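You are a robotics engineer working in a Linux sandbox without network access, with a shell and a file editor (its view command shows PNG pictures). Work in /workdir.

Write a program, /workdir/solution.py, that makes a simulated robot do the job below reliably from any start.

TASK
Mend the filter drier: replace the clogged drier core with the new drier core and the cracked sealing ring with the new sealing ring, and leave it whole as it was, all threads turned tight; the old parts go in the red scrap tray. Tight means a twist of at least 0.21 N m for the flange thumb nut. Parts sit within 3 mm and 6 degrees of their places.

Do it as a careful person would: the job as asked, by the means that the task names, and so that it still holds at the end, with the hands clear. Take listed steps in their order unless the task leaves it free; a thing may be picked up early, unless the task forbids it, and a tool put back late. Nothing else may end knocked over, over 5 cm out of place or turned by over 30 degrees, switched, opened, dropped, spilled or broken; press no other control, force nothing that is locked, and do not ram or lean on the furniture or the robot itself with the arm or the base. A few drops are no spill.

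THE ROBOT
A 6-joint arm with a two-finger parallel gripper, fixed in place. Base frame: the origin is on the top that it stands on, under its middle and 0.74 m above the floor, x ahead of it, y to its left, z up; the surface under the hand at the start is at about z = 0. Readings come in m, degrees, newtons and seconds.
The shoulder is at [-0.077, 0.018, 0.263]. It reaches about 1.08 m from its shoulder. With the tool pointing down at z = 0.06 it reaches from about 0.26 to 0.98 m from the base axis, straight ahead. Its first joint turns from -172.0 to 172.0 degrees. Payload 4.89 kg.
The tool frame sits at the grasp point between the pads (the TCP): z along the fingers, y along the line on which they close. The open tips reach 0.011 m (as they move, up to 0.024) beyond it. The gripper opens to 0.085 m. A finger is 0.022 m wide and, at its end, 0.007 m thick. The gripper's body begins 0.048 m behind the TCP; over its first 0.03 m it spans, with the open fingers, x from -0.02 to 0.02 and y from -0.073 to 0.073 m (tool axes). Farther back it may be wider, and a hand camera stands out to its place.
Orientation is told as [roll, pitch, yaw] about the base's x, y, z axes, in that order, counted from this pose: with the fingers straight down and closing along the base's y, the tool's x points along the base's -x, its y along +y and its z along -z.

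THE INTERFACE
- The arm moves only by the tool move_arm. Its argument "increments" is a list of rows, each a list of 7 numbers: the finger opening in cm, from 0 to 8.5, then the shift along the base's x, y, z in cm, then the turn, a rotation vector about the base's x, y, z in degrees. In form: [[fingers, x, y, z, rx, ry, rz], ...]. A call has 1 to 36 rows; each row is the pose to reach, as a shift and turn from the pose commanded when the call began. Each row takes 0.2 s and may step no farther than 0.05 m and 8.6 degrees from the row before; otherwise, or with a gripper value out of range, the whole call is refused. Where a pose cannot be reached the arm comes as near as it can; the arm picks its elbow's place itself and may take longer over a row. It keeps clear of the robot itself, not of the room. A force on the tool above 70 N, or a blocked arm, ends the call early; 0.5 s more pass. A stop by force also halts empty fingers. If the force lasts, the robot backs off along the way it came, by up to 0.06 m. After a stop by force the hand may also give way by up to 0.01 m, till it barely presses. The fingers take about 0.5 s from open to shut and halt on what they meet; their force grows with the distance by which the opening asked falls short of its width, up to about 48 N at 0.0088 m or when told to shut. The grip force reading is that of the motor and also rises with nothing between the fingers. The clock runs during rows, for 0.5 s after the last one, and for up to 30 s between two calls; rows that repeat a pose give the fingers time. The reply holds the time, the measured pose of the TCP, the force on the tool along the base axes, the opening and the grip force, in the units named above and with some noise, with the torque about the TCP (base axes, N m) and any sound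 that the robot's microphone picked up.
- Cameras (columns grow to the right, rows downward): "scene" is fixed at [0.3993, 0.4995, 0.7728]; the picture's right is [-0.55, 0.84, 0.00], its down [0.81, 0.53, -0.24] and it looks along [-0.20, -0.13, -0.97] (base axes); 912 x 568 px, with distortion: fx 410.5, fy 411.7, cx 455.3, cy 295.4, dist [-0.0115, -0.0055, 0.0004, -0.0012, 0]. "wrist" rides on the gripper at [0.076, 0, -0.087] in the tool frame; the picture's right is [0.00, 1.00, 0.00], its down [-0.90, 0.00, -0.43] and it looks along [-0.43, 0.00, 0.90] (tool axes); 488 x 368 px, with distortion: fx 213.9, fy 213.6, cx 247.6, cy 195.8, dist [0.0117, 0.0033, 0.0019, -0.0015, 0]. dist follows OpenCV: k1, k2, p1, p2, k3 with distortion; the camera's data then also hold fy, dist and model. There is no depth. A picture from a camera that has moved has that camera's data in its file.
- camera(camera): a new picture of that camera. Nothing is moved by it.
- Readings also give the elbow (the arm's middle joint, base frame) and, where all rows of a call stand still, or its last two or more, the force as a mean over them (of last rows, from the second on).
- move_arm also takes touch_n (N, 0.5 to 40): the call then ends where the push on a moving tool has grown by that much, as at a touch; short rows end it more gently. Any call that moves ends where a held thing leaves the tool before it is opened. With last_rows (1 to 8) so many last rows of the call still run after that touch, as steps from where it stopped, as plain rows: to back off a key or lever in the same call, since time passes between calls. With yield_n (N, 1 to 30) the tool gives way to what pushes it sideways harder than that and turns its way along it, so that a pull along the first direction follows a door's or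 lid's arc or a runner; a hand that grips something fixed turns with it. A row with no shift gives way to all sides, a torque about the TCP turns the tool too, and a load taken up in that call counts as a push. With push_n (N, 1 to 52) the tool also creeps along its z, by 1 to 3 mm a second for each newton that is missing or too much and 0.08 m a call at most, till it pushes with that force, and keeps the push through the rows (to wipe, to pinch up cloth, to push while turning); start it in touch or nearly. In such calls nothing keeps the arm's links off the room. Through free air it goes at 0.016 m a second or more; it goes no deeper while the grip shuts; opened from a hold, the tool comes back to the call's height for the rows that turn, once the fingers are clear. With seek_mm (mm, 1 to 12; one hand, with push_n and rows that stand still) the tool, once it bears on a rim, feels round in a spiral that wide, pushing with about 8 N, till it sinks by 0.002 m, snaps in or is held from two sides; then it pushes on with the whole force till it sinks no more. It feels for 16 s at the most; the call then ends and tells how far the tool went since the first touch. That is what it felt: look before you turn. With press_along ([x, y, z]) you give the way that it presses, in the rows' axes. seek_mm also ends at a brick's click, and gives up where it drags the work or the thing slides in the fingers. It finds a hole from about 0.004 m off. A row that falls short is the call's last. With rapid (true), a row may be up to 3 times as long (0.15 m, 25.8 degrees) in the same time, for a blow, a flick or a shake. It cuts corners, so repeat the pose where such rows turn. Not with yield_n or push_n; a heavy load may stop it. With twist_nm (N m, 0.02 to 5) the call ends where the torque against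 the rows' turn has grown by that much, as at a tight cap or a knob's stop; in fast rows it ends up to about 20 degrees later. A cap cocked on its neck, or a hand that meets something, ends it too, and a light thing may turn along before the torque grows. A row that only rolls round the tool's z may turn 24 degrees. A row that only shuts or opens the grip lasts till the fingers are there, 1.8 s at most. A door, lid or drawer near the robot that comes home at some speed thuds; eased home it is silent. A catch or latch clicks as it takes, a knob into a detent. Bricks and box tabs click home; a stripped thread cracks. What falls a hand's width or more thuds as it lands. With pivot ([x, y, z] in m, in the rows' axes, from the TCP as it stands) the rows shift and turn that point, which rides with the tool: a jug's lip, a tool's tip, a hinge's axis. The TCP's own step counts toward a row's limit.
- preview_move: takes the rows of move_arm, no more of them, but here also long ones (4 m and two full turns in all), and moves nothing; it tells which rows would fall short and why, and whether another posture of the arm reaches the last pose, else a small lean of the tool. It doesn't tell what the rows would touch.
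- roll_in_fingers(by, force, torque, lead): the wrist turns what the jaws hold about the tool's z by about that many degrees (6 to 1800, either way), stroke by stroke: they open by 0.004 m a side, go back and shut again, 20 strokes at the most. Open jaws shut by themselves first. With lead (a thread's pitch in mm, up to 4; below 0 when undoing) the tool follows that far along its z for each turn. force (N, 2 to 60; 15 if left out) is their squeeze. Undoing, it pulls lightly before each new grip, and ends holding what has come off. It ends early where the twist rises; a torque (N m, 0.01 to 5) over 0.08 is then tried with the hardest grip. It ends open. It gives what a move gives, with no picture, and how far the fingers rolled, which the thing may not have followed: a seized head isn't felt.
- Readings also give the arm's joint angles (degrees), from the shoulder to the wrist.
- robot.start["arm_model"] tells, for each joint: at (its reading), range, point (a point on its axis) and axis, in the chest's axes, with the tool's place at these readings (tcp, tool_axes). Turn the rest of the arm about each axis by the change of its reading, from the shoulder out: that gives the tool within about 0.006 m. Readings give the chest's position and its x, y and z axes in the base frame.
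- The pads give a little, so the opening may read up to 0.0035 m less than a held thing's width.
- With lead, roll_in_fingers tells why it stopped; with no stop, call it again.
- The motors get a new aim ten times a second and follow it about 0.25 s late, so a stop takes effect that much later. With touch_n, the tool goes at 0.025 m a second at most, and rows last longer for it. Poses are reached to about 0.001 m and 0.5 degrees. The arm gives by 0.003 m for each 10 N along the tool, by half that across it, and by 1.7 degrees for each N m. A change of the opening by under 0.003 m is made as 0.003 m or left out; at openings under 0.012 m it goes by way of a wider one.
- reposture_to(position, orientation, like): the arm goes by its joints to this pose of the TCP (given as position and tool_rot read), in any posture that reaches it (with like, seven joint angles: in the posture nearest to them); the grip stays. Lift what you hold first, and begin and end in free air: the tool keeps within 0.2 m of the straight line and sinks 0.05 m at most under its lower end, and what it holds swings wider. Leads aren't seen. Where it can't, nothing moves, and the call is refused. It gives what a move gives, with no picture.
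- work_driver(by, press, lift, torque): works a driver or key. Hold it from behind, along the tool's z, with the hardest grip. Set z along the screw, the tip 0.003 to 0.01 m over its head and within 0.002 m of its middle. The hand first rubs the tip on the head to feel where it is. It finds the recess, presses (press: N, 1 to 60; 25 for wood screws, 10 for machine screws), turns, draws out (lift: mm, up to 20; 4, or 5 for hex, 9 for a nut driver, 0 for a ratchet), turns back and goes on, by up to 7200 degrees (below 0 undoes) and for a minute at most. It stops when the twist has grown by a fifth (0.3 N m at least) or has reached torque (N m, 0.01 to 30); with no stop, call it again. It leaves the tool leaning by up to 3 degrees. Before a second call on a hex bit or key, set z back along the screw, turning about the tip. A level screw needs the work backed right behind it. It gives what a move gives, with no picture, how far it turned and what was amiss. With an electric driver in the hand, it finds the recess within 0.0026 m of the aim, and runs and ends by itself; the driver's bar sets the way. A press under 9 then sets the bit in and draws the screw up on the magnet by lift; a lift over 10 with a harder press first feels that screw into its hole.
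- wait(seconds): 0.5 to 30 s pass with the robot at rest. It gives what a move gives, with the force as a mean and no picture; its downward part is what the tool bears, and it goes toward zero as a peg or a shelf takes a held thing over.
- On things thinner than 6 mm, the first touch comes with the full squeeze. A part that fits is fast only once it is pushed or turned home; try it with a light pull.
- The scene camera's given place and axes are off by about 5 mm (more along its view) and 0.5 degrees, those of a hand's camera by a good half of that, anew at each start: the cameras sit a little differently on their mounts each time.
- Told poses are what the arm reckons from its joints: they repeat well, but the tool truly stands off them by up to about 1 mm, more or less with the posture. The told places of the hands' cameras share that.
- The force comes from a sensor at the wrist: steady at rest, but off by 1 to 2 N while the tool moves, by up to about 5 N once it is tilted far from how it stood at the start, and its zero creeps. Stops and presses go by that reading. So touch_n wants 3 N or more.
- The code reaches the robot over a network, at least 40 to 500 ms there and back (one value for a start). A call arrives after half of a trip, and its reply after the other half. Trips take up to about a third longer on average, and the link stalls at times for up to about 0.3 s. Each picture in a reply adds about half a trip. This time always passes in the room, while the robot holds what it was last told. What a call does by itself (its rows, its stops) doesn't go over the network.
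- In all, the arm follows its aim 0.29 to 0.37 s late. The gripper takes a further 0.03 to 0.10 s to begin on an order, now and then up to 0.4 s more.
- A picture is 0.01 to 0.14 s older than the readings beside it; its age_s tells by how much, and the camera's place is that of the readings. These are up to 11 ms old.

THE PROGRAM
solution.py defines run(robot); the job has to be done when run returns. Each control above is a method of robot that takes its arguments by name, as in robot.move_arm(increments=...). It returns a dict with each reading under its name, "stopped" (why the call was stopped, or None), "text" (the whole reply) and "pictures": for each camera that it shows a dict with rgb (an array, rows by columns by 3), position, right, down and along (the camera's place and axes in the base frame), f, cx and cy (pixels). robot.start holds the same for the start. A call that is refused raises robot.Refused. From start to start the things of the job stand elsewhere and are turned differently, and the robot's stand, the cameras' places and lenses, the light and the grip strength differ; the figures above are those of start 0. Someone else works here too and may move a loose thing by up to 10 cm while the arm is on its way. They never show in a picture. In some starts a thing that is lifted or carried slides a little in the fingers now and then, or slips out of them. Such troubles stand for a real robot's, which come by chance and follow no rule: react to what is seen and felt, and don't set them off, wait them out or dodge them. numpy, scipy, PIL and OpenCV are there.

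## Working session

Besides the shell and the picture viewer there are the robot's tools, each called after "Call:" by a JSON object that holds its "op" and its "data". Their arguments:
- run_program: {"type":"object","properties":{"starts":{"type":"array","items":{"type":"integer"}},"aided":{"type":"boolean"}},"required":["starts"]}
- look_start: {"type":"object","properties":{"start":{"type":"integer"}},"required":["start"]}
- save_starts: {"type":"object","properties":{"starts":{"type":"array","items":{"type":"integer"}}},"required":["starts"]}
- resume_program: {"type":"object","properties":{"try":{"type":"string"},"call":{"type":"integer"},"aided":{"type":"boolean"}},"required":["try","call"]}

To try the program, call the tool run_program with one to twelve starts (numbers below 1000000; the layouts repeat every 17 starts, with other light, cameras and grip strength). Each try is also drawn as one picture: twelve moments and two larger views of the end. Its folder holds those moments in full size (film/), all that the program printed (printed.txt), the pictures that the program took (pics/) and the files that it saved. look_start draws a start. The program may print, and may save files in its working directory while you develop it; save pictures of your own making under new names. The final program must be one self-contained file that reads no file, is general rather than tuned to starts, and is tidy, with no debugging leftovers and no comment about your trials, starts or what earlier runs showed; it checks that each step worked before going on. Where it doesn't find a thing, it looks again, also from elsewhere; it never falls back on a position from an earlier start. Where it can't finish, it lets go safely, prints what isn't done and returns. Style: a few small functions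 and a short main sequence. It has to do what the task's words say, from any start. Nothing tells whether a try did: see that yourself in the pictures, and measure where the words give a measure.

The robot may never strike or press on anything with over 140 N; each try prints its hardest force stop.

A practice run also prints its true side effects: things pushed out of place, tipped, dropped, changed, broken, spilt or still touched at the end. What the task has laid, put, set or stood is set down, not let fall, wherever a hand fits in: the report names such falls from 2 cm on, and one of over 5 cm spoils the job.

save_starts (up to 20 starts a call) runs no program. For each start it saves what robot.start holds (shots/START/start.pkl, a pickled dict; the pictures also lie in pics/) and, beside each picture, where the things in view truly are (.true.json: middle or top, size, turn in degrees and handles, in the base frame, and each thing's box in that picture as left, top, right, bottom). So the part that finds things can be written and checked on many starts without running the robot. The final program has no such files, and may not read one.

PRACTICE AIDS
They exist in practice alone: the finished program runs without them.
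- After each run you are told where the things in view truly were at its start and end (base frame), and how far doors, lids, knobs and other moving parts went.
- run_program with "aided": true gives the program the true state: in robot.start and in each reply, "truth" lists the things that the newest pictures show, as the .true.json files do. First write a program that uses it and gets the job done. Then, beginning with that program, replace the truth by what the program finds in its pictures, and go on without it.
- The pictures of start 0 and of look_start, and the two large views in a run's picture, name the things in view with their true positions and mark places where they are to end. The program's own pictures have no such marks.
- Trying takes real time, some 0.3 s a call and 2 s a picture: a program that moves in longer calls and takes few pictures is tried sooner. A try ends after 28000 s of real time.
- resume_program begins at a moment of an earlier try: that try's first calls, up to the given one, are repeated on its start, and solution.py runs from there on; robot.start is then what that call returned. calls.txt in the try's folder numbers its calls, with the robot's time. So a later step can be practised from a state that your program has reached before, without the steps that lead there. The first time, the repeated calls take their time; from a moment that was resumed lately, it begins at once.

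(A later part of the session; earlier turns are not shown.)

```bash
cd /workdir && cat src/c_arm.py src/d_job.py
```

```text
# ---------------------------------------------------------------- moving

class Arm:
    """The robot, moved to absolute poses: a place, a yaw, and a pitch about the fingers' closing line."""

    CAMERA_BEHIND, SIDEWAYS, ROLL_LIMIT = .076, .127, 172

    def __init__(self, robot):
        self.robot, self.state = robot, robot.start
        self.axis = np.array(robot.start["arm_model"]["point"][0])
        self.opening = .085
        self.mount = np.zeros(6)
        self.load, self.side = None, 0.0      # the held part, and its offset along the closing line

    @property
    def position(self):
        return np.array(self.state["position"])

    @property
    def yaw(self):
        joints = self.state["joint angles"]
        return nearest_turn(self.state["tool_rot"][2], joints[0] - joints[-1])

    def neutral_yaw(self, place):
        """The yaw at which the wrist's last joint stands in the middle of its range at this place."""
        return bearing(place - self.axis) - np.degrees(np.arcsin(self.SIDEWAYS / apart(place, self.axis)))

    def look(self, camera="wrist"):
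        picture = self.robot.camera(camera=camera)["pictures"][camera]
        return View(picture, self.mount) if camera == "wrist" else View(picture)

    def holds(self, part):
        return part.width[0] < self.state["width"] < part.width[1] and self.state["gripper_force"] > 8

    def send(self, rows, **options):
        self.state = self.robot.move_arm(increments=np.array(rows, float).tolist(), **options)
        stopped = self.state["stopped"]
        if self.load and (not self.holds(self.load) or "left the tool" in (stopped or "")):
            raise Slip(f"the {self.load.name} slipped")
        return stopped

    def reach(self, to, yaw=None, pitch=0.0, step=.04, **options):
        """Head straight for a pose; returns why the move was stopped, if it was."""
        yaw = self.yaw if yaw is None else yaw
        if abs(yaw - self.yaw) > 170:
            self.reach((self.position + to) / 2, (yaw + self.yaw) / 2, pitch, step)
        start, shift = np.r_[self.state["tool_rot"][:2], self.yaw], to - self.position
        turn = [0, pitch, yaw] - start
        count = int(np.clip(np.ceil(max(np.linalg.norm(shift) / step, np.linalg.norm(turn) / 8)), 1, 36))
        share = np.arange(1, count + 1)[:, None] / count
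        turns = Rotation.from_euler("xyz", start + share * turn, True) * Rotation.from_euler("xyz", start, True).inv()
        rows = np.c_[np.full(count, 100 * self.opening), 100 * share * shift, turns.as_rotvec(degrees=True)]
        return self.send(rows, **options)

    def move(self, to, yaw=None, pitch=0.0, step=.04):
        if self.reach(to, yaw, pitch, step) or np.linalg.norm(self.position - to) > .006:
            raise Trouble(f"the hand did not get to {np.round(to, 3)}")

    def settle(self, to, yaw):
        for _ in range(2):
            if np.linalg.norm((self.position - to) * [1, 1, .5]) > .0009 or abs(self.yaw - yaw) > 1:
                self.move(to, yaw)

    def feel(self, z, force=4, step=.005, pitch=0.0):
        """Go slowly up or down to this height; True if something is touched on the way."""
        return bool(self.reach(level(self.position, z), None, pitch, step, touch_n=force))

    def insert(self, seat_z):
        """Lower the held part till the TCP is at its seat's height, feeling for the way in if need be."""
        self.feel(seat_z - .008, 3, .003)
        if self.position[2] > seat_z + .003:
            self.send([[100 * self.opening, 0, 0, 0, 0, 0, 0]] * 4, push_n=6, seek_mm=4)
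        return -.006 < self.position[2] - seat_z < .005

    def fingers(self, opening):
        self.opening = opening
        self.send([[100 * opening, 0, 0, 0, 0, 0, 0]] * 2)

    def grip(self, part, side=0.0):
        self.fingers(part.squeeze)
        if self.holds(part):
            self.load, self.side = part, side
        return bool(self.load)

    def release(self, opening):
        self.load = None
        self.fingers(opening)

    def strokes(self, turn, count, **options):
        """Turn a thumb nut stroke by stroke: shut, turn, open, turn back."""
        shut = [[0, 0, 0, 0, 0, 0, turn * share] for share in (0, .5, 1, 1)]
        opened = [[100 * STROKE_OPENING, 0, 0, 0, 0, 0, turn * share] for share in (1, .5, 0, 0)]
        self.opening = STROKE_OPENING
        return self.send((shut + opened) * count, **options)

    def swing(self, place):
        """Rise and go round the base's axis till the hand is in line with the place."""
        self.reach(level(self.position, max(self.position[2], HIGH)))
        start, radius, z = bearing(self.position - self.axis), apart(self.position, self.axis), self.position[2]
        end = bearing(place - self.axis)
        for angle in np.linspace(start, end, int(abs(end - start) / 15) + 2)[1:]:
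            self.reach(level(self.axis + radius * heading(angle), z))


def hand_shape(opening, load=None, side=0.0):
    """The hand and its load as upright cylinders: x, y, radius and lowest z, counted from the TCP."""
    half = opening / 2
    finger = [(half + .004, .011, -.024), (half + .018, .016, .016), (half / 2 + .035, .02, .04), (.05, .025, .06)]
    shape = [(0, sign * y, radius, z) for y, radius, z in finger for sign in (1, -1)]
    shape += [(0, 0, .04, .048), (0, 0, .06, .09), (-Arm.CAMERA_BEHIND, 0, .03, .06)]
    if load:
        shape += [(x, side, radius, -load.grip) for x, radius, _ in part_shape(load)]
    return np.array(shape)


def part_shape(part):
    """A part as upright cylinders: offset along its yaw, radius and height."""
    flange = [(sign * .05, .02, .008) for sign in (1, -1)] if part is SHELL else []
    return [(0, part.radius, part.height)] + flange


class Bench:
    """What stands where round the drier, and the ways and places that this leaves free."""

    def __init__(self, middle, yaw):
        self.middle, self.yaw = middle, yaw
        self.along, self.across = heading(yaw), heading(yaw + 90)
        self.top = SHELL_SEAT + SHELL.height           # of whatever stands on the drier's middle
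        self.tray = None                               # middle and direction
        self.spare = Counter([NEW_CORE, NEW_RING])     # the parts that should lie on the table
        self.loose = []                                # the things seen there
        self.nut_places = {}                           # where each stud's nut was left

    def at(self, along, across, z=0.0):
        return self.middle + along * self.along + across * self.across + z * UP

    def on_table(self, points):
        """Whether the points lie in the working area and off the drier."""
        along, across = (points - self.middle) @ self.along, (points - self.middle) @ self.across
        return (abs(along) < .45) & (across > -.4) & (across < .25) & ((abs(along) > .08) | (abs(across) > .045))

    def obstacles(self, skip=None):
        """Upright cylinders (x, y, radius, top) for the drier, the leaflet behind it, the tray and loose parts."""
        found = [(self.middle, .027, self.top)]
        found += [(self.at(a, 0), .036, STUD_TOP) for a in np.linspace(-.05, .05, 5)]
        found += [(self.at(a, 0), .014, .035) for a in (-.11, -.09, .09, .11)]
        found += [(self.at(a, b), .01, .008) for a in (-.072, .072) for b in (-.033, .033)]
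        found += [(self.at(a, b), .04, z) for a in np.linspace(-.18, .18, 10)
                  for b, z in ((.29, .17), (.35, .26), (.41, .38))]
        if self.tray:
            middle, yaw = self.tray
            found += [(middle + a * heading(yaw) + b * heading(yaw + 90), .025, TRAY_RIM)
                      for a in np.linspace(-.06, .06, 5) for b in (-.04, 0, .04)]
        found += [(thing.place + x * heading(thing.yaw), radius, thing.place[2] + top)
                  for thing in self.loose if thing is not skip for x, radius, top in part_shape(thing.part)]
        return np.array([(*place[:2], radius, top) for place, radius, top in found])

    @staticmethod
    def gaps(shape, place, yaw, obstacles):
        """The sideways and the upward gap from each cylinder of the shape to each obstacle."""
        axes = (place + shape[:, :1] * heading(yaw) + shape[:, 1:2] * heading(yaw + 90))[:, None, :2]
        sideways = np.linalg.norm(axes - obstacles[:, :2], axis=2) - shape[:, 2:3] - obstacles[:, 2]
        return sideways, place[2] + shape[:, 3:] - obstacles[:, 3]

    def room(self, shape, place, yaw, obstacles):
        return np.maximum(*self.gaps(shape, place, yaw, obstacles)).min()

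    def clear_height(self, shape, start, start_yaw, end, end_yaw):
        """The lowest height of the TCP at which the shape gets from one pose to the other."""
        obstacles, height = self.obstacles(), 0.0
        for share in np.linspace(0, 1, 41):
            place, yaw = level(start + share * (end - start), 0), start_yaw + share * (end_yaw - start_yaw)
            sideways, upward = self.gaps(shape, place, yaw, obstacles)
            height = max(height, .012 - upward[sideways < .01].min(initial=1))
        return height

    def best_grasp(self, arm, thing, liked_yaw):
        """The TCP's place, its yaw and the part's offset for the roomiest grip near the liked yaw."""
        part, neutral = thing.part, arm.neutral_yaw(thing.place)
        if part is SHELL:
            return thing.place + part.grip * UP, nearest_turn(thing.yaw, liked_yaw, 180), 0.0
        shape, obstacles = hand_shape(part.opening), self.obstacles(thing)
        yaws = [yaw for yaw in liked_yaw + np.arange(-360, 361, 10) if abs(yaw - neutral) < 165]
        grasps = [(thing.place + part.grip * UP - side * heading(yaw + 90), yaw, side)
                  for yaw in yaws for side in (part.side, -part.side)]
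        return max(grasps, key=lambda g: min(self.room(shape, *g[:2], obstacles), .015) - 3e-5 * abs(g[1] - liked_yaw))

    def free_place(self, part, near):
        """A place on the table close by, with room for the part and for the hand round it."""
        obstacles = self.obstacles()
        size = max(abs(x) + radius for x, radius, _ in part_shape(part))
        margins = obstacles[:, 2] + size + .4 * np.clip(obstacles[:, 3], part.height, .16)

        def merit(place):
            gap = (np.linalg.norm(obstacles[:, :2] - place[:2], axis=1) - margins).min()
            return min(gap, .02) - .05 * apart(place, near)

        return max((self.at(a, b) for a in np.linspace(-.2, .2, 41) for b in np.linspace(-.22, .2, 43)), key=merit)

    def stroke_range(self, arm, side):
        """The yaws between which the hand can turn a nut, with its camera away from the shell."""
        neutral = arm.neutral_yaw(self.at(side * STUD_SPAN, 0))
        inward = nearest_turn(self.yaw + 90 + 90 * side, neutral)
        low, high = max(inward - 37, neutral - arm.ROLL_LIMIT), min(inward + 37, neutral + arm.ROLL_LIMIT)
        stroke = min(46, high - low)
        low = np.clip(inward - stroke / 2, low, high - stroke)
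        return low, low + stroke


def travel(arm, bench, to, yaw):
    """Go up, over and down to a pose, no higher than the way needs."""
    shape = hand_shape(arm.state["width"], arm.load, arm.side)
    height = max(to[2], bench.clear_height(shape, arm.position, arm.yaw, to, yaw))
    if arm.position[2] < height - .003:
        arm.move(level(arm.position, height))
    arm.move(level(to, height), yaw)
    if height > to[2] + .001:
        arm.move(to, yaw)


# ---------------------------------------------------------------- finding

def measure_drier(arm, guess):
    """Look the guess over from above; if it is the drier, measure it and the hand camera on its nuts."""
    arm.swing(guess)
    for _ in range(3):
        yaw = arm.neutral_yaw(guess) + 90
        arm.move(level(guess + arm.CAMERA_BEHIND * heading(yaw), HIGH), yaw)
        view = arm.look()
        flange = spot_flange(view, guess)
        if flange and apart(flange[0], guess) < .04:
            break
        guess = flange[0] if flange else min(spot_driers(view), key=lambda p: apart(p, guess), default=guess)
    else:
        return None
    rough = Bench(flange[0], nearest_turn(flange[1], arm.neutral_yaw(guess), 180))
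    pictures = []
    for across, turn in ((.04, 90), (-.04, 90), (-.04, -90), (.04, -90)):
        arm.move(rough.at(0, across, .2), rough.yaw + turn)
        pictures.append(arm.look().picture)
    fit = calibrate(pictures, rough.middle, rough.yaw)
    if fit is None:
        return None
    middle, yaw, arm.mount = fit
    return Bench(middle, yaw)


def find_drier(arm):
    for direction in (None, 0, 45, 90, -45, -90):
        if direction is not None:
            lookout = level(.55 * heading(direction), HIGH)
            arm.swing(lookout)
            arm.move(lookout, arm.neutral_yaw(lookout))
        for camera in ("scene", "wrist"):
            for guess in spot_driers(arm.look(camera))[:1]:
                bench = measure_drier(arm, guess)
                if bench:
                    return bench
    raise Trouble("the drier is not to be seen")


def spot_things(view, bench, part, guess, reach):
    """The parts of one kind that stand on the table near the guess."""
    if part is SHELL:
        place = spot_shell(view, guess, reach, bench.on_table)
        return [] if place is None else [Thing(SHELL, place, bench.yaw)]
    return [Thing(part, place, bench.yaw) for place in spot_parts(view, part, guess, reach) if bench.on_table(place)]


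def survey(arm, bench):
    """Find the tray and the spare parts afresh, from further places while some are missing."""
    tray, loose = None, []
    for along, across, turn in ((0, -.03, 90), (0, .03, -90), (-.16, 0, -90), (.16, 0, -90), (0, -.15, 90)):
        travel(arm, bench, bench.at(along, across, .33), bench.yaw + turn)
        view = arm.look()
        tray = tray or spot_tray(view, bench.middle, .4)
        for part in +bench.spare:
            for thing in spot_things(view, bench, part, bench.middle, .45):
                known = [other.place for other in loose if other.part is part]
                if len(known) < bench.spare[part] and all(apart(thing.place, place) > .025 for place in known):
                    loose.append(thing)
        missing = bench.spare - Counter(thing.part for thing in loose)
        if tray and not missing:
            break
    bench.tray, bench.loose = tray, loose
    if not tray:
        raise Trouble("the scrap tray is not to be seen")
    return missing


# ---------------------------------------------------------------- picking up and putting down

def look_closer(arm, bench, thing, liked_yaw):
    """Hover over a loose thing and measure it; None if it is not in sight there."""
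    place, yaw, _ = bench.best_grasp(arm, thing, liked_yaw)
    if thing.part is SHELL:
        travel(arm, bench, level(place + arm.CAMERA_BEHIND * heading(yaw), .2), yaw)
        pose = shell_pose(arm.look(), thing.place)
        return pose and Thing(SHELL, *pose)
    travel(arm, bench, level(place, thing.place[2] + thing.part.height + .075), yaw)
    places = spot_parts(arm.look(), thing.part, thing.place, .05, thing.place[2])
    return thing._replace(place=min(places, key=lambda p: apart(p, thing.place))) if places else None


def still_there(view, thing, yaw):
    mark, radii = thing.place + thing.part.height * UP, (thing.part.radius, thing.part.bore)
    if thing.part is SHELL:
        mark, radii = thing.place - STUD_SPAN * heading(yaw) + .006 * UP, FLANGE_EYE
    seen, fit = circle(view, mark, radii, .006)
    return fit > .14 and apart(seen, mark) < .0025


def pick_up(arm, bench, part, near, liked_yaw):
    """Take the loose part of this kind that lies nearest to a place."""
    things = [thing for thing in bench.loose if thing.part is part]
    if not things:
        raise Trouble(f"the {part.name} is not to be seen")
    thing = min(things, key=lambda other: apart(other.place, near))
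    arm.fingers(part.opening)
    for _ in range(3):
        seen = look_closer(arm, bench, thing, liked_yaw)
        if seen is None:
            raise Retry(f"the {part.name} is not where it was")
        bench.loose = [seen if other is thing else other for other in bench.loose]
        thing, shift = seen, apart(seen.place, thing.place)
        if shift < .008:
            break
    place, yaw, side = bench.best_grasp(arm, thing, liked_yaw)
    above = level(place, thing.place[2] + part.height + .04)
    travel(arm, bench, above, yaw)
    arm.settle(above, yaw)
    if not still_there(arm.look(), thing, yaw) or arm.feel(place[2]) or not arm.grip(part, side):
        raise Retry(f"the {part.name} was not gripped")
    bench.loose = [other for other in bench.loose if other is not thing]


def set_down(arm, floor=0.0):
    """Lower the held part till it stands on the floor below, let go and rise."""
    part = arm.load
    arm.move(level(arm.position, min(arm.position[2], floor + part.grip + .018)))
    arm.feel(floor + part.grip - .004 - .008 * (part.height > .01), 3, .003)
    arm.release(part.opening)
    arm.move(level(arm.position, floor + part.height + .05))


def park(arm, bench):
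    """Stand the held part on a free place of the table."""
    part = arm.load
    place = bench.free_place(part, arm.position)
    tcp, yaw, side = bench.best_grasp(arm, Thing(part, place, bench.yaw), arm.yaw)
    travel(arm, bench, level(place - arm.side * heading(yaw + 90), part.grip + .018), yaw)
    set_down(arm)
    bench.loose.append(Thing(part, place, yaw))
    return place


def let_go(arm, bench):
    """Leave the hand empty and clear, without dropping what it still holds."""
    if arm.load and arm.holds(arm.load):
        try:
            arm.feel(max(arm.position[2], bench.top + arm.load.grip + .01), 20)
            park(arm, bench)
        except Slip:
            pass
    arm.load = None
    if arm.state["gripper_force"] > 8:
        arm.fingers(arm.state["width"] + .008)
    arm.move(level(arm.position, max(arm.position[2], .2)))


def scrap(arm, bench, along):
    """Set the held part down in the tray, so far along it from its middle."""
    part = arm.load
    for _ in range(3):
        middle, yaw = bench.tray
        place = middle + along * heading(nearest_turn(yaw, bench.yaw, 180))
        travel(arm, bench, level(place - arm.side * heading(arm.yaw + 90), TRAY_RIM + part.grip + .03), arm.yaw)
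        bench.tray = spot_tray(arm.look(), middle, .12) or bench.tray
        if apart(bench.tray[0], middle) < .015:
            break
    set_down(arm, TRAY_FLOOR)


# ---------------------------------------------------------------- the steps

def grip_on_drier(arm, bench, part, z):
    """Come down round the part that sits on the drier's middle and grip it with the TCP at this height."""
    arm.fingers(part.opening)
    above = bench.at(0, 0, max(bench.top + .025, z + .02))
    travel(arm, bench, above, bench.yaw)
    arm.settle(above, bench.yaw)
    if arm.feel(z) or not arm.grip(part):
        raise Retry(f"the {part.name} was not gripped")


def take_nut_off(arm, bench, side):
    if side in bench.nut_places:
        return
    stud = bench.at(side * STUD_SPAN, 0)
    low, high = bench.stroke_range(arm, side)
    arm.fingers(STROKE_OPENING)
    travel(arm, bench, level(stud, .12), low)
    arm.settle(level(stud, .097), low)
    if arm.feel(NUT_GRIP):
        raise Retry("the fingers did not get round the nut")
    for turns in np.arange(0, THREAD_TURNS + 3, 4 * min(high - low, 45) / 360):
        arm.settle(level(stud, NUT_GRIP + .004 * min(turns / 5, 1)), low)
        if turns > THREAD_TURNS + .2:
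            if not arm.grip(NUT):
                raise Trouble("the nut is not on its stud")
            arm.move(arm.position, high)
            if not arm.feel(.1, 6, .002):
                break
            arm.release(STROKE_OPENING)
            arm.move(level(stud, NUT_GRIP + .004), low)
        if arm.strokes(high - low, 4):
            raise Retry("a stroke on the nut was blocked")
    else:
        raise Trouble("the nut does not come off")
    bench.spare[NUT] += 1
    bench.nut_places[side] = stud
    bench.nut_places[side] = park(arm, bench)


def take_shell_off(arm, bench):
    if bench.spare[SHELL]:
        return
    grip_on_drier(arm, bench, SHELL, SHELL_SEAT + SHELL.grip)
    if arm.feel(arm.position[2] + .025, 25):
        arm.release(SHELL.opening)
        raise Trouble("the shell does not come off")
    bench.top = CORE_SEAT + OLD_CORE.height
    arm.move(level(arm.position, bench.top + SHELL.grip + .012), step=.02)
    bench.spare[SHELL] += 1
    park(arm, bench)


def scrap_core(arm, bench):
    grip_on_drier(arm, bench, OLD_CORE, CORE_SEAT + OLD_CORE.grip)
    if arm.feel(STUD_TOP + OLD_CORE.grip + .012, 45):
        arm.release(OLD_CORE.opening)
        raise Trouble("the clogged core does not come out")
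    bench.top = STUD_TOP
    scrap(arm, bench, .04)


def scrap_ring(arm, bench):
    grip_on_drier(arm, bench, SQUASHED_RING, RING_SEAT + .021)
    arm.move(level(arm.position, .11), step=.005)
    scrap(arm, bench, -.035)


def fit_ring(arm, bench):
    pick_up(arm, bench, NEW_RING, bench.middle, bench.yaw)
    above = bench.at(0, -.96 * arm.side, STUD_TOP + NEW_RING.grip + .006)
    travel(arm, bench, above, bench.yaw)
    arm.settle(above, bench.yaw)
    arm.feel(.075, 3, .002)
    arm.release(.014)
    arm.move(level(arm.position, .11))
    arm.fingers(.065)
    seen = spot_parts(arm.look(), NEW_RING, bench.middle, .02, RING_SEAT)
    if not seen or apart(seen[0], bench.middle) > .002:
        raise Retry("the new ring is not in its seat")
    bench.spare[NEW_RING] -= 1


def fit_core(arm, bench):
    pick_up(arm, bench, NEW_CORE, bench.middle, bench.yaw)
    above = bench.at(0, 0, STUD_TOP + NEW_CORE.grip + .01)
    travel(arm, bench, above, bench.yaw)
    arm.settle(above, bench.yaw)
    top = arm.position + (NEW_CORE.height - NEW_CORE.grip) * UP
    if apart(circle(arm.look(), top, (NEW_CORE.radius, NEW_CORE.bore), .015)[0], top) > .0035:
        raise Slip("the new core has shifted in the fingers")
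    if not arm.insert(CORE_SEAT + NEW_CORE.grip):
        raise Retry("the new core does not go onto its spigot")
    arm.release(NEW_CORE.opening)
    bench.top = CORE_SEAT + NEW_CORE.height
    arm.move(bench.at(0, 0, bench.top + .06))
    seen = spot_parts(arm.look(), NEW_CORE, bench.middle, .02, CORE_SEAT)
    if not seen or apart(seen[0], bench.middle) > .003:
        raise Trouble("the new core is not in its seat")
    bench.spare[NEW_CORE] -= 1


def fit_shell(arm, bench):
    pick_up(arm, bench, SHELL, bench.middle, bench.yaw)
    above = bench.at(0, 0, bench.top + SHELL.grip + .008)
    travel(arm, bench, above, bench.yaw)
    arm.settle(above, bench.yaw)
    arm.feel(STUD_TOP + SHELL.grip + .004)
    if not arm.insert(SHELL_SEAT + SHELL.grip):
        raise Retry("the shell does not go onto its studs")
    arm.release(SHELL.opening)
    bench.top = SHELL_SEAT + SHELL.height
    bench.spare[SHELL] -= 1
    arm.move(level(arm.position, bench.top + .04))


def tighten(arm, stud, low, high):
    """Inch a seated nut on till the wrist feels the full twist; True if it is tight."""
    arm.fingers(STROKE_OPENING)
    arm.settle(level(stud, NUT_GRIP), arm.yaw if arm.yaw > low + 20 else min(arm.yaw + 45, high))
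    zero, twist = arm.state["ft_torque"][2], 0.0
    arm.fingers(0)
    while twist < TIGHT and arm.yaw > low + 1:
        arm.send([[0, 0, 0, 0, 0, 0, -2.5]])
        twist = max(twist, arm.state["ft_torque"][2] - zero)
    arm.fingers(STROKE_OPENING)
    return twist > .8 * TIGHT


def fit_nut(arm, bench, side):
    stud = bench.at(side * STUD_SPAN, 0)
    low, high = bench.stroke_range(arm, side)
    pick_up(arm, bench, NUT, bench.nut_places[side], high)
    above = level(stud, STUD_TOP + NUT.grip + .005)
    travel(arm, bench, above, high)
    arm.settle(above, high)
    if not arm.insert(NUT_GRIP + .004):
        raise Retry("the nut does not go onto its stud")
    arm.load = None
    bench.spare[NUT] -= 1
    arm.strokes(low - high, 1)
    for turns in np.arange(0, THREAD_TURNS + 3, 4 * min(high - low, 45) / 360):
        arm.settle(level(stud, NUT_GRIP + .004 * max(1 - turns / 4, 0)), high)
        if arm.strokes(low - high, 4, twist_nm=.15) and tighten(arm, stud, low, high):
            break
    else:
        raise Trouble("the nut does not get tight")
    arm.move(level(stud, .12))
    if turns < THREAD_TURNS - 2:
        raise Trouble("the nut binds before it is down")


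def carry_out(arm, bench, step, *details):
    """Do one step, each time after a fresh look at the table; a mishap is cleared and the step tried again."""
    for _ in range(TRIES):
        survey(arm, bench)
        try:
            return step(arm, bench, *details)
        except Retry as mishap:
            print(f"Trying again: {mishap}.")
            let_go(arm, bench)
    raise Trouble("it went wrong at every try")


def run(robot):
    steps = [("take the near nut off", take_nut_off, -1), ("take the far nut off", take_nut_off, 1),
             ("take the shell off", take_shell_off), ("scrap the clogged core", scrap_core),
             ("scrap the cracked ring", scrap_ring), ("fit the new ring", fit_ring), ("fit the new core", fit_core),
             ("fit the shell", fit_shell), ("tighten the far nut", fit_nut, 1), ("tighten the near nut", fit_nut, -1)]
    arm, bench = Arm(robot), None
    try:
        bench = find_drier(arm)
        while steps:
            carry_out(arm, bench, *steps[0][1:])
            steps.pop(0)
        print("Done: the drier is mended and the old parts are in the scrap tray.")
    except (Trouble, robot.Refused) as trouble:
        print(f"Not done ({trouble}): " + ", ".join(step[0] for step in steps) + ".")
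    if bench:
        try:
            let_go(arm, bench)
        except (Trouble, robot.Refused) as trouble:
            print(f"Not clear of the work: {trouble}.")
```

```bash
cd /workdir && cat dev/spy.py dev/build.sh dev/lg.sh dev/pm.py; ls; ls runs 2>/dev/null | tail -30
```

```text
# ======== development harness
import builtins, pickle, sys, traceback
_log=open('log.txt','w')
def log(*a): builtins.print(*a,file=_log,flush=True)
def print(*a): builtins.print(*a); log('>>>',*a)
def _stack():
    f=sys._getframe(2); n=[]
    while f:
        c=f.f_code.co_name
        if c=='run': break
        if c not in('send','reach','carry_out','_run','look','<listcomp>','<genexpr>','<lambda>'): n.append(c)
        f=f.f_back
    return n[::-1]
class Spy:
    def __init__(s,robot): s.r=robot; s.start=robot.start; s.Refused=robot.Refused; s.n=0; s.k=0; s.state=robot.start
    def move_arm(s,**kw):
        r=s.state=s.r.move_arm(**kw); s.n+=1; p=np.array(r['position'])
        ex=[l[:90] for l in r['text'].split('\n') if l.split(':')[0] not in ('clock','position','tool_rot','contact_force','ft_torque','width','gripper_force','joint angles','elbow','chest position','chest axes',"joints allow a turn about the tool's z of",'mean force','stops so far')]
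        R=Rotation.from_euler('xyz',r['tool_rot'],True).inv()
        t=[(a['name'].split()[-1],np.round(R.apply(np.array(a['centre'])-p)*1000).astype(int).tolist(),a['tilt']) for a in r.get('truth',[]) if 'centre' in a and np.linalg.norm((np.array(a['centre'])-p)*[1,1,.6])<.036]
        log(s.n,'/'.join(_stack()),'t%.0f'%r['clock'],np.round(p*1000,1).tolist(),'%.0f'%r['tool_rot'][2],'F',np.round(r.get('mean force',r['contact_force'])).astype(int).tolist(),'Tz',r['ft_torque'][2],'w%.1f f%.0f'%(r['width']*1000,r['gripper_force']),t or '',ex or '')
        return r
    def wait(s,**kw):
        r=s.state=s.r.wait(**kw); s.n+=1; log(s.n,'wait'); return r
    def camera(s,camera):
        r=s.r.camera(camera=camera); s.n+=1; st=_stack(); tag=st[-1]
        fr=sys._getframe(1).f_locals.get('self')
        pickle.dump({'pic':dict(r['pictures'][camera]),'pos':s.state['position'],'rot':s.state['tool_rot'],'w':s.state['width'],'truth':r.get('truth'),'tag':'/'.join(st),'mount':getattr(fr,'mount',None)},open(f'p{s.n:03d}_{tag}.pkl','wb'))
        log(s.n,'SHOT','/'.join(st)); return r
_survey=survey
def survey(arm,bench,*a,**k):
    m=_survey(arm,bench,*a,**k)
    log('   seen',[(t.part.name,np.round(t.place*1000).astype(int).tolist()) for t in bench.loose],'tray',np.round(bench.tray[0]*1000),bench.tray[1],'missing',m and [p.name for p in m]); return m
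_find=find_drier
def find_drier(arm):
    b=_find(arm); log('   drier',b.middle,b.yaw,arm.mount); return b
_carry=carry_out
def carry_out(arm,bench,step,*d):
    pickle.dump(dict(n=arm.robot.n,arm={k:v for k,v in arm.__dict__.items() if k in('mount','opening')},bench=repr(bench.__dict__)),open('state_%03d.pk'%arm.robot.n,'wb'))
    log('=== step',step.__name__,d,'call',arm.robot.n); return _carry(arm,bench,step,*d)
_run=run
def run(robot):
    try: _run(Spy(robot))
    except Exception: print('CRASH',traceback.format_exc())
#!/bin/bash
cd /workdir; cat src/a_head.py src/b_see.py src/c_arm.py src/d_job.py > dev/prog.py
if [ "$1" = final ]; then cp dev/prog.py solution.py; else cat dev/prog.py dev/spy.py $@ > solution.py; fi
python3 -c "import ast;ast.parse(open('/workdir/solution.py').read())"; python3 -m pyflakes dev/prog.py 2>/dev/null; wc -l dev/prog.py
#!/bin/bash
# lg.sh run start pattern before after width
grep -E "$3" -B${4:-0} -A${5:-0} runs/$1*_start$2/log.txt | sed -e "s/stopped in row \([0-9]*\): the \([a-z]* [a-z]*\)[^']*/STOP \1 \2/; s/, /,/g; s/\.0\([],]\)/\1/g; s/'//g" | cut -c1-${6:-190}
import sys,pickle,cv2,glob,os
sys.path.insert(0,os.path.dirname(__file__))
from mont import mont
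def load(f): return pickle.load(open(f,'rb'))
def pm(files,cols=6,scale=.65,out='m1.png'):
    ims=[]
    for f in files:
        im=load(f)['pic']['rgb'][:,:,::-1].copy()
        if im.shape[1]>500: im=cv2.resize(im,(488,304),interpolation=cv2.INTER_AREA)
        cv2.putText(im,f.split('/')[-2][:3]+' '+f.split('/')[-1][:-4],(5,20),0,.7,(0,0,255),2); ims.append(im)
    mont(ims,out,cols,scale)
if __name__=='__main__': pm(sys.argv[3:],int(sys.argv[1]),float(sys.argv[2]))
dev
m1.png
m2.png
m3.png
pics
runs
shots
solution.py
src
start0
015_start32
016_start12
016_start22
016_start34
016_start35
016_start36
016_start37
016_start38
016_start39
016_start40
016_start41
016_start42
016_start43
019_start1
020_start1
021_start1
022_start1
023_start1
024_start1
024_start11
024_start112
024_start12
024_start22
024_start32
024_start36
024_start37
024_start39
024_start40
024_start42
024_start43
```

```bash
cd /workdir && dev/lg.sh 024 11 "===|>>>|seen|drier" 0 0 250; echo; dev/lg.sh 024 39 "===|>>>|seen|drier" 0 0 250; echo; dev/lg.sh 024 36 "===|>>>|seen|drier" 0 0 250; ls runs/024_start11
```

```text
1 SHOT find_drier/find_drier
2 find_drier/find_drier/measure_drier/swing t2 [529,-214.8,420.4] 0 F [0,0,-1] Tz -0.03 w85.1 f0  
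3 find_drier/find_drier/measure_drier/swing t3 [516.7,-241,420.4] 0 F [0,1,-1] Tz 0.01 w85.1 f0  
4 find_drier/find_drier/measure_drier/move t5 [610.7,-206.2,420] 49 F [0,1,-1] Tz -0.01 w85.1 f0  
5 SHOT find_drier/find_drier/measure_drier
6 find_drier/find_drier/measure_drier/move t7 [656.1,-156.7,419.6] 56 F [0,0,-1] Tz -0.01 w85.1 f0  
7 SHOT find_drier/find_drier/measure_drier
8 find_drier/find_drier/measure_drier/move t8 [648.7,-150.5,419.4] 56 F [0,1,-1] Tz -0.01 w85.1 f0  
9 SHOT find_drier/find_drier/measure_drier
10 SHOT find_drier/find_drier
11 find_drier/find_drier/measure_drier/swing t10 [648.8,-150.9,420.5] 56 F [0,1,-1] Tz -0.01 w85.1 f0  
12 find_drier/find_drier/measure_drier/swing t12 [626.5,-218.8,420.3] 56 F [0,1,0] Tz 0.0 w85.1 f0  
13 find_drier/find_drier/measure_drier/move t13 [645.6,-146.8,420.3] 56 F [0,1,-1] Tz -0.02 w85.1 f0  
14 SHOT find_drier/find_drier/measure_drier
15 find_drier/find_drier/measure_drier/move t14 [648.3,-150.1,420.1] 56 F [0,1,0] Tz -0.02 w85.1 f0  
16 SHOT find_drier/find_drier/measure_drier
17 find_drier/find_drier/measure_drier/move t16 [648.2,-150,420.1] 56 F [0,1,0] Tz -0.02 w85.1 f0  
18 SHOT find_drier/find_drier/measure_drier
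19 find_drier/find_drier/swing t18 [648.3,-150,420.1] 56 F [0,2,-1] Tz -0.03 w85.1 f0  
20 find_drier/find_drier/swing t19 [667,0.7,419.8] 56 F [0,1,-1] Tz -0.01 w85.1 f0  
21 find_drier/find_drier/move t22 [550,-0.9,420.5] -15 F [0,1,0] Tz 0.0 w85.1 f0  
22 SHOT find_drier/find_drier
23 find_drier/find_drier/measure_drier/swing t24 [550.3,-1,420.5] -15 F [0,1,0] Tz -0.01 w85.1 f0  
24 find_drier/find_drier/measure_drier/swing t25 [535.2,-118.2,420.1] -15 F [0,1,-1] Tz -0.01 w85.1 f0  
25 find_drier/find_drier/measure_drier/swing t26 [493.9,-229,420.2] -15 F [0,1,-1] Tz -0.02 w85.1 f0  
26 find_drier/find_drier/measure_drier/move t29 [611.4,-205.4,420.5] 49 F [-1,1,-1] Tz -0.01 w85.1 f0  
27 SHOT find_drier/find_drier/measure_drier
28 find_drier/find_drier/measure_drier/move t31 [655.3,-158.1,419.5] 56 F [0,0,-1] Tz -0.02 w85.1 f0  
29 SHOT find_drier/find_drier/measure_drier
30 find_drier/find_drier/measure_drier/move t32 [648.8,-150.1,420.6] 56 F [0,1,0] Tz -0.01 w85.1 f0  
31 SHOT find_drier/find_drier/measure_drier
32 SHOT find_drier/find_drier
33 find_drier/find_drier/measure_drier/swing t34 [648.8,-150.3,420.5] 56 F [0,1,-1] Tz -0.01 w85.1 f0  
34 find_drier/find_drier/measure_drier/swing t36 [625.2,-221.7,420.4] 56 F [0,1,-1] Tz 0.0 w85.1 f0  
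35 find_drier/find_drier/measure_drier/move t37 [645.7,-149.1,420.3] 56 F [0,1,-1] Tz 0.0 w85.1 f0  
36 SHOT find_drier/find_drier/measure_drier
37 find_drier/find_drier/measure_drier/move t38 [645.8,-147.3,419.2] 56 F [0,1,-1] Tz 0.01 w85.1 f0  
38 SHOT find_drier/find_drier/measure_drier
39 find_drier/find_drier/measure_drier/move t40 [644.5,-147.1,420.5] 56 F [0,1,0] Tz -0.01 w85.1 f0  
40 SHOT find_drier/find_drier/measure_drier
41 find_drier/find_drier/swing t42 [644.5,-147.1,420.3] 56 F [0,1,0] Tz -0.02 w85.1 f0  
42 find_drier/find_drier/swing t43 [662.3,-14,420] 56 F [0,1,-1] Tz 0.03 w85.1 f0  
43 find_drier/find_drier/swing t45 [651.1,119.8,420.7] 56 F [0,1,0] Tz 0.0 w85.1 f0  
44 find_drier/find_drier/swing t47 [609.7,247.6,420.8] 56 F [0,0,0] Tz 0.01 w85.1 f0  
45 find_drier/find_drier/swing t48 [541.2,361.6,419.4] 56 F [0,0,0] Tz 0.0 w85.1 f0  
46 find_drier/find_drier/swing t50 [448.7,460.4,421.1] 56 F [0,1,-1] Tz 0.0 w85.1 f0  
47 find_drier/find_drier/move t51 [389.6,389,419.6] 35 F [0,1,0] Tz -0.01 w85.1 f0  
48 SHOT find_drier/find_drier
49 find_drier/find_drier/measure_drier/swing t53 [389.7,389.1,419.5] 36 F [0,1,0] Tz -0.01 w85.1 f0  
50 find_drier/find_drier/measure_drier/swing t54 [468.1,305.4,420.5] 36 F [0,1,-1] Tz -0.03 w85.1 f0  
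51 find_drier/find_drier/measure_drier/swing t56 [525.7,207.3,418.7] 36 F [0,1,0] Tz -0.01 w85.1 f0  
52 find_drier/find_drier/measure_drier/swing t57 [560.5,99,419.3] 36 F [0,0,-1] Tz -0.01 w85.1 f0  
53 find_drier/find_drier/measure_drier/swing t59 [569.5,-15.4,419.7] 36 F [0,1,-1] Tz 0.0 w85.1 f0  
54 find_drier/find_drier/measure_drier/swing t60 [553.8,-127.6,419.8] 36 F [0,1,-1] Tz 0.0 w85.1 f0  
55 find_drier/find_drier/measure_drier/swing t62 [513.1,-233.8,419.7] 36 F [0,1,-1] Tz 0.0 w85.1 f0  
56 find_drier/find_drier/measure_drier/move t63 [613.1,-202.3,419.8] 50 F [0,1,0] Tz 0.0 w85.1 f0  
57 SHOT find_drier/find_drier/measure_drier
58 find_drier/find_drier/measure_drier/move t65 [657.1,-157.6,420.1] 56 F [-1,1,0] Tz 0.0 w85.1 f0  
59 SHOT find_drier/find_drier/measure_drier
60 find_drier/find_drier/measure_drier/move t66 [648.3,-150.3,419.7] 56 F [0,1,0] Tz 0.01 w85.1 f0  
61 SHOT find_drier/find_drier/measure_drier
62 SHOT find_drier/find_drier
63 find_drier/find_drier/measure_drier/swing t68 [648.2,-150.5,419.6] 56 F [0,1,0] Tz 0.01 w85.1 f0  
64 find_drier/find_drier/measure_drier/swing t70 [626.6,-218.8,419.8] 56 F [0,1,0] Tz 0.0 w85.1 f0  
65 find_drier/find_drier/measure_drier/move t71 [644.9,-146.7,420.8] 56 F [-1,0,-1] Tz 0.0 w85.1 f0  
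66 SHOT find_drier/find_drier/measure_drier
67 find_drier/find_drier/measure_drier/move t73 [638.9,-194.1,199.4] 45 F [0,1,0] Tz -0.01 w85.1 f0  
68 SHOT find_drier/find_drier/measure_drier
69 find_drier/find_drier/measure_drier/move t75 [582.8,-250.4,200.4] 45 F [0,2,-1] Tz -0.01 w85.1 f0  
70 SHOT find_drier/find_drier/measure_drier
71 find_drier/find_drier/measure_drier/move t78 [583.2,-250,199.8] -45 F [0,2,0] Tz 0.01 w85.1 f0  
72 find_drier/find_drier/measure_drier/move t82 [582.4,-250.7,200] -135 F [0,2,0] Tz -0.01 w85.1 f0  
73 SHOT find_drier/find_drier/measure_drier
74 find_drier/find_drier/measure_drier/move t83 [638.9,-193.3,200] -135 F [0,0,-1] Tz 0.0 w85.1 f0  
75 SHOT find_drier/find_drier/measure_drier
   drier [ 0.6152242  -0.21882114  0.        ] -44.999310499862695 [ 0.00045822  0.00071324  0.00416269  0.00025459  0.00082641 -0.00077391]
=== step take_nut_off (-1,) call 75
--
   seen [(new core,[448,36,0]),(new ring,[516,-395,0])] tray [ 799. -407.    0.] 135 missing Counter()
--
=== step take_nut_off (1,) call 110
--
   seen [(new core,[449,36,0]),(new ring,[516,-396,0]),(thumb nut,[481,-183,0])] tray [ 799. -407.    0.] 135 missing Counter()
--
=== step take_shell_off () call 149
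--
   seen [(new core,[448,36,0]),(new ring,[516,-395,0]),(thumb nut,[481,-183,0]),(thumb nut,[651,-353,0])] tray [ 800. -407.    0.] 135 missing Counter()
156 take_shell_off/grip_on_drier/fingers t464 [636.1,-197.8,330.2] -135 F [0,1,-1] Tz -0.01 w70.1 f0  
157 take_shell_off/grip_on_drier/travel/move t467 [615.1,-219.3,197.8] -45 F [-1,1,-1] Tz 0.02 w70.1 f0  
158 take_shell_off/grip_on_drier/travel/move t468 [615.9,-217.8,187.5] -45 F [0,1,-1] Tz 0.01 w70.1 f0  
159 take_shell_off/grip_on_drier/settle/move t469 [615,-219.1,187.3] -45 F [0,1,0] Tz -0.02 w70.1 f0  
160 take_shell_off/grip_on_drier/feel t472 [615.2,-219.2,124.7] -45 F [0,2,0] Tz 0.03 w70.1 f0 [(shell,[0,0,-22],0)] 
161 take_shell_off/grip_on_drier/grip/fingers t474 [615.2,-219.2,125] -45 F [-1,2,1] Tz -0.02 w51.2 f45 [(shell,[0,0,-22],0)] 
--
=== step scrap_core () call 169
--
   seen [(new core,[448,36,0]),(new ring,[516,-395,0]),(shell,[410,-291,0]),(thumb nut,[480,-182,0]),(thumb nut,[651,-354,0])] tray [ 801. -407.    0.] 135 missing Counter()
176 scrap_core/grip_on_drier/fingers t504 [636.5,-197.7,330.2] -135 F [0,1,-1] Tz -0.01 w60.5 f0  
177 scrap_core/grip_on_drier/travel/move t507 [615.6,-218.6,157.3] -45 F [0,2,-1] Tz 0.02 w60.5 f0  
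178 scrap_core/grip_on_drier/travel/move t508 [615.5,-218.6,145.7] -45 F [0,2,-1] Tz 0.03 w60.5 f0  
179 scrap_core/grip_on_drier/feel t511 [615.7,-218.9,101.5] -45 F [0,1,0] Tz 0.02 w60.5 f0 [(core,[0,-1,-18],0)] 
180 scrap_core/grip_on_drier/grip/fingers t513 [615.7,-218.9,101.6] -45 F [0,1,0] Tz 0.02 w36.8 f44 [(core,[0,0,-18],0)] 
>>> Not done (45 is not a number from 0.5 to 40): scrap the clogged core,scrap the cracked ring,fit the new ring,fit the new core,fit the shell,tighten the far nut,tighten the near nut.

1 SHOT find_drier/find_drier
2 find_drier/find_drier/measure_drier/swing t2 [166.3,403.5,419.7] -0 F [0,-1,0] Tz -0.01 w85.0 f0  
3 find_drier/find_drier/measure_drier/swing t3 [135.6,410.6,419.7] -0 F [1,0,0] Tz 0.0 w85.0 f0  
4 find_drier/find_drier/measure_drier/move t7 [94.2,602.7,420] 157 F [0,-1,0] Tz -0.02 w85.0 f0  
5 SHOT find_drier/find_drier/measure_drier
6 find_drier/find_drier/measure_drier/move t9 [134.6,591.5,200.2] 179 F [1,-1,-1] Tz -0.01 w85.0 f0  
7 SHOT find_drier/find_drier/measure_drier
8 find_drier/find_drier/measure_drier/move t11 [214.1,590.7,200.1] 179 F [1,-1,0] Tz -0.02 w85.0 f0  
9 SHOT find_drier/find_drier/measure_drier
10 find_drier/find_drier/measure_drier/move t14 [214,590.4,199.7] 89 F [0,0,0] Tz -0.02 w85.0 f0  
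11 find_drier/find_drier/measure_drier/move t17 [214,590.4,200.1] -1 F [0,0,0] Tz -0.02 w85.0 f0  
12 SHOT find_drier/find_drier/measure_drier
13 find_drier/find_drier/measure_drier/move t19 [133.7,591.3,200.4] -1 F [0,0,-1] Tz -0.02 w85.0 f0  
14 SHOT find_drier/find_drier/measure_drier
   drier [0.17051447 0.59007098 0.        ] 90.11608984428278 [ 0.00172246  0.00266942 -0.00338969 -0.0012487  -0.00350727  0.00459457]
=== step take_nut_off (-1,) call 14
--
   seen [(new core,[246,713,0]),(new ring,[360,616,0])] tray [170. 853.   0.] 90 missing Counter()
--
=== step take_nut_off (1,) call 48
--
   seen [(new core,[246,713,0]),(new ring,[360,615,0]),(thumb nut,[241,470,0])] tray [170. 853.   0.] 90 missing Counter()
--
>>> Trying again: the thumb nut slipped.
--
   seen [(new core,[246,713,0]),(new ring,[359,615,0]),(thumb nut,[241,470,0])] tray [170. 853.   0.] 90 missing [thumb nut]
=== step take_shell_off () call 95
--
   seen [(new core,[246,713,0]),(new ring,[360,616,0]),(thumb nut,[241,470,0])] tray [170. 853.   0.] 90 missing [thumb nut]
108 take_shell_off/grip_on_drier/fingers t401 [320.7,590.5,329.9] 180 F [0,0,0] Tz -0.01 w71.0 f0  
109 take_shell_off/grip_on_drier/travel/move t404 [170.5,590,198] 90 F [0,-1,0] Tz -0.02 w71.0 f0  
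110 take_shell_off/grip_on_drier/travel/move t405 [170.2,589.9,187.1] 90 F [0,0,0] Tz -0.01 w71.0 f0  
111 take_shell_off/grip_on_drier/feel t408 [170.3,590,125.1] 90 F [0,-1,1] Tz -0.01 w71.0 f0 [(shell,[0,0,-22],0)] 
112 take_shell_off/grip_on_drier/grip/fingers t410 [170.4,589.9,125.4] 90 F [0,-1,1] Tz -0.1 w51.1 f40 [(shell,[0,0,-22],0)] 
--
>>> Not done (the shell does not come off): take the shell off,scrap the clogged core,scrap the cracked ring,fit the new ring,fit the new core,fit the shell,tighten the far nut,tighten the near nut.

1 SHOT find_drier/find_drier
2 find_drier/find_drier/measure_drier/swing t1 [208.8,470.4,423.2] 0 F [0,0,0] Tz 0.0 w85.2 f0  
3 find_drier/find_drier/measure_drier/swing t2 [193.3,474.9,422.9] 0 F [1,0,0] Tz 0.0 w85.2 f0  
4 find_drier/find_drier/measure_drier/move t7 [151.6,603.3,420.4] 152 F [0,0,0] Tz -0.01 w85.2 f0  
5 SHOT find_drier/find_drier/measure_drier
6 find_drier/find_drier/measure_drier/move t9 [176.4,592.3,199.8] -180 F [0,0,0] Tz 0.01 w85.2 f0  
7 SHOT find_drier/find_drier/measure_drier
8 find_drier/find_drier/measure_drier/move t10 [257.2,591.9,200.4] -179 F [0,0,-1] Tz -0.02 w85.2 f0  
9 SHOT find_drier/find_drier/measure_drier
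10 find_drier/find_drier/measure_drier/move t13 [256.7,592.7,199.5] 90 F [0,0,0] Tz -0.02 w85.2 f0  
11 find_drier/find_drier/measure_drier/move t16 [256.5,592.8,200] 1 F [0,-1,0] Tz 0.0 w85.2 f0  
12 SHOT find_drier/find_drier/measure_drier
13 find_drier/find_drier/measure_drier/move t18 [176.4,591.8,199.9] 1 F [0,0,0] Tz 0.0 w85.2 f0  
14 SHOT find_drier/find_drier/measure_drier
   drier [0.2204005  0.58929953 0.        ] 90.44646692342789 [ 0.00067915 -0.00108374 -0.00522218 -0.0089533  -0.0007405   0.00392103]
=== step take_nut_off (-1,) call 14
--
   seen [(new core,[113,718,0]),(new ring,[314,448,0])] tray [219. 851.   0.] 90 missing Counter()
--
=== step take_nut_off (1,) call 49
--
   seen [(new core,[112,718,0]),(new ring,[314,448,0]),(thumb nut,[154,469,0])] tray [219. 851.   0.] 90 missing Counter()
--
>>> Trying again: the thumb nut slipped.
--
   seen [(new core,[113,718,0]),(new ring,[314,448,0]),(thumb nut,[155,469,0]),(thumb nut,[59,519,0])] tray [219. 851.   0.] 90 missing Counter()
=== step take_shell_off () call 83
--
   seen [(new core,[112,718,0]),(new ring,[313,449,0]),(thumb nut,[154,469,0]),(thumb nut,[58,518,0])] tray [219. 851.   0.] 90 missing Counter()
86 take_shell_off/grip_on_drier/fingers t348 [250.7,589.1,329.1] -180 F [0,0,0] Tz 0.0 w69.6 f0  
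87 take_shell_off/grip_on_drier/travel/move t351 [220.4,590.1,198] 90 F [0,0,0] Tz 0.0 w69.6 f0  
88 take_shell_off/grip_on_drier/travel/move t352 [220.3,588.8,187.6] 90 F [-1,0,0] Tz 0.01 w69.6 f0  
89 take_shell_off/grip_on_drier/feel t356 [220.4,589,124.9] 90 F [0,0,0] Tz 0.0 w69.6 f0 [(shell,[1,0,-22],0)] 
90 take_shell_off/grip_on_drier/grip/fingers t357 [220.5,589,125.4] 90 F [-1,0,2] Tz 0.02 w51.2 f38 [(shell,[0,1,-22],0)] 
--
=== step scrap_core () call 98
--
   seen [(new core,[113,718,0]),(new ring,[313,448,0]),(thumb nut,[154,469,0]),(thumb nut,[58,518,0]),(shell,[399,592,0])] tray [219. 851.   0.] 90 missing Counter()
102 scrap_core/grip_on_drier/fingers t377 [251,590.4,329.4] -179 F [0,0,0] Tz 0.01 w60.4 f0  
103 scrap_core/grip_on_drier/travel/move t380 [220.8,588.6,156.9] 90 F [0,0,0] Tz -0.01 w60.4 f0  
104 scrap_core/grip_on_drier/travel/move t381 [219.6,589.4,146.5] 90 F [0,0,0] Tz 0.03 w60.4 f0  
105 scrap_core/grip_on_drier/feel t383 [219.8,589.5,101.9] 90 F [0,1,0] Tz -0.01 w60.4 f0 [(core,[0,0,-18],0)] 
106 scrap_core/grip_on_drier/grip/fingers t385 [219.7,589.5,102.1] 90 F [0,0,0] Tz 0.02 w36.8 f37 [(core,[0,0,-18],0)] 
>>> Not done (45 is not a number from 0.5 to 40): scrap the clogged core,scrap the cracked ring,fit the new ring,fit the new core,fit the shell,tighten the far nut,tighten the near nut.
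calls.txt
film
film.png
log.txt
p001_find_drier.pkl
p005_measure_drier.pkl
p007_measure_drier.pkl
p009_measure_drier.pkl
p010_find_drier.pkl
p014_measure_drier.pkl
p016_measure_drier.pkl
p018_measure_drier.pkl
p022_find_drier.pkl
p027_measure_drier.pkl
p029_measure_drier.pkl
p031_measure_drier.pkl
p032_find_drier.pkl
p036_measure_drier.pkl
p038_measure_drier.pkl
p040_measure_drier.pkl
p048_find_drier.pkl
p057_measure_drier.pkl
p059_measure_drier.pkl
p061_measure_drier.pkl
p062_find_drier.pkl
p066_measure_drier.pkl
p068_measure_drier.pkl
p070_measure_drier.pkl
p073_measure_drier.pkl
p075_measure_drier.pkl
p079_survey.pkl
p113_survey.pkl
p116_survey.pkl
p152_survey.pkl
p155_survey.pkl
p172_survey.pkl
p175_survey.pkl
pics
printed.txt
solution.py
state_075.pk
state_110.pk
state_149.pk
state_169.pk
```

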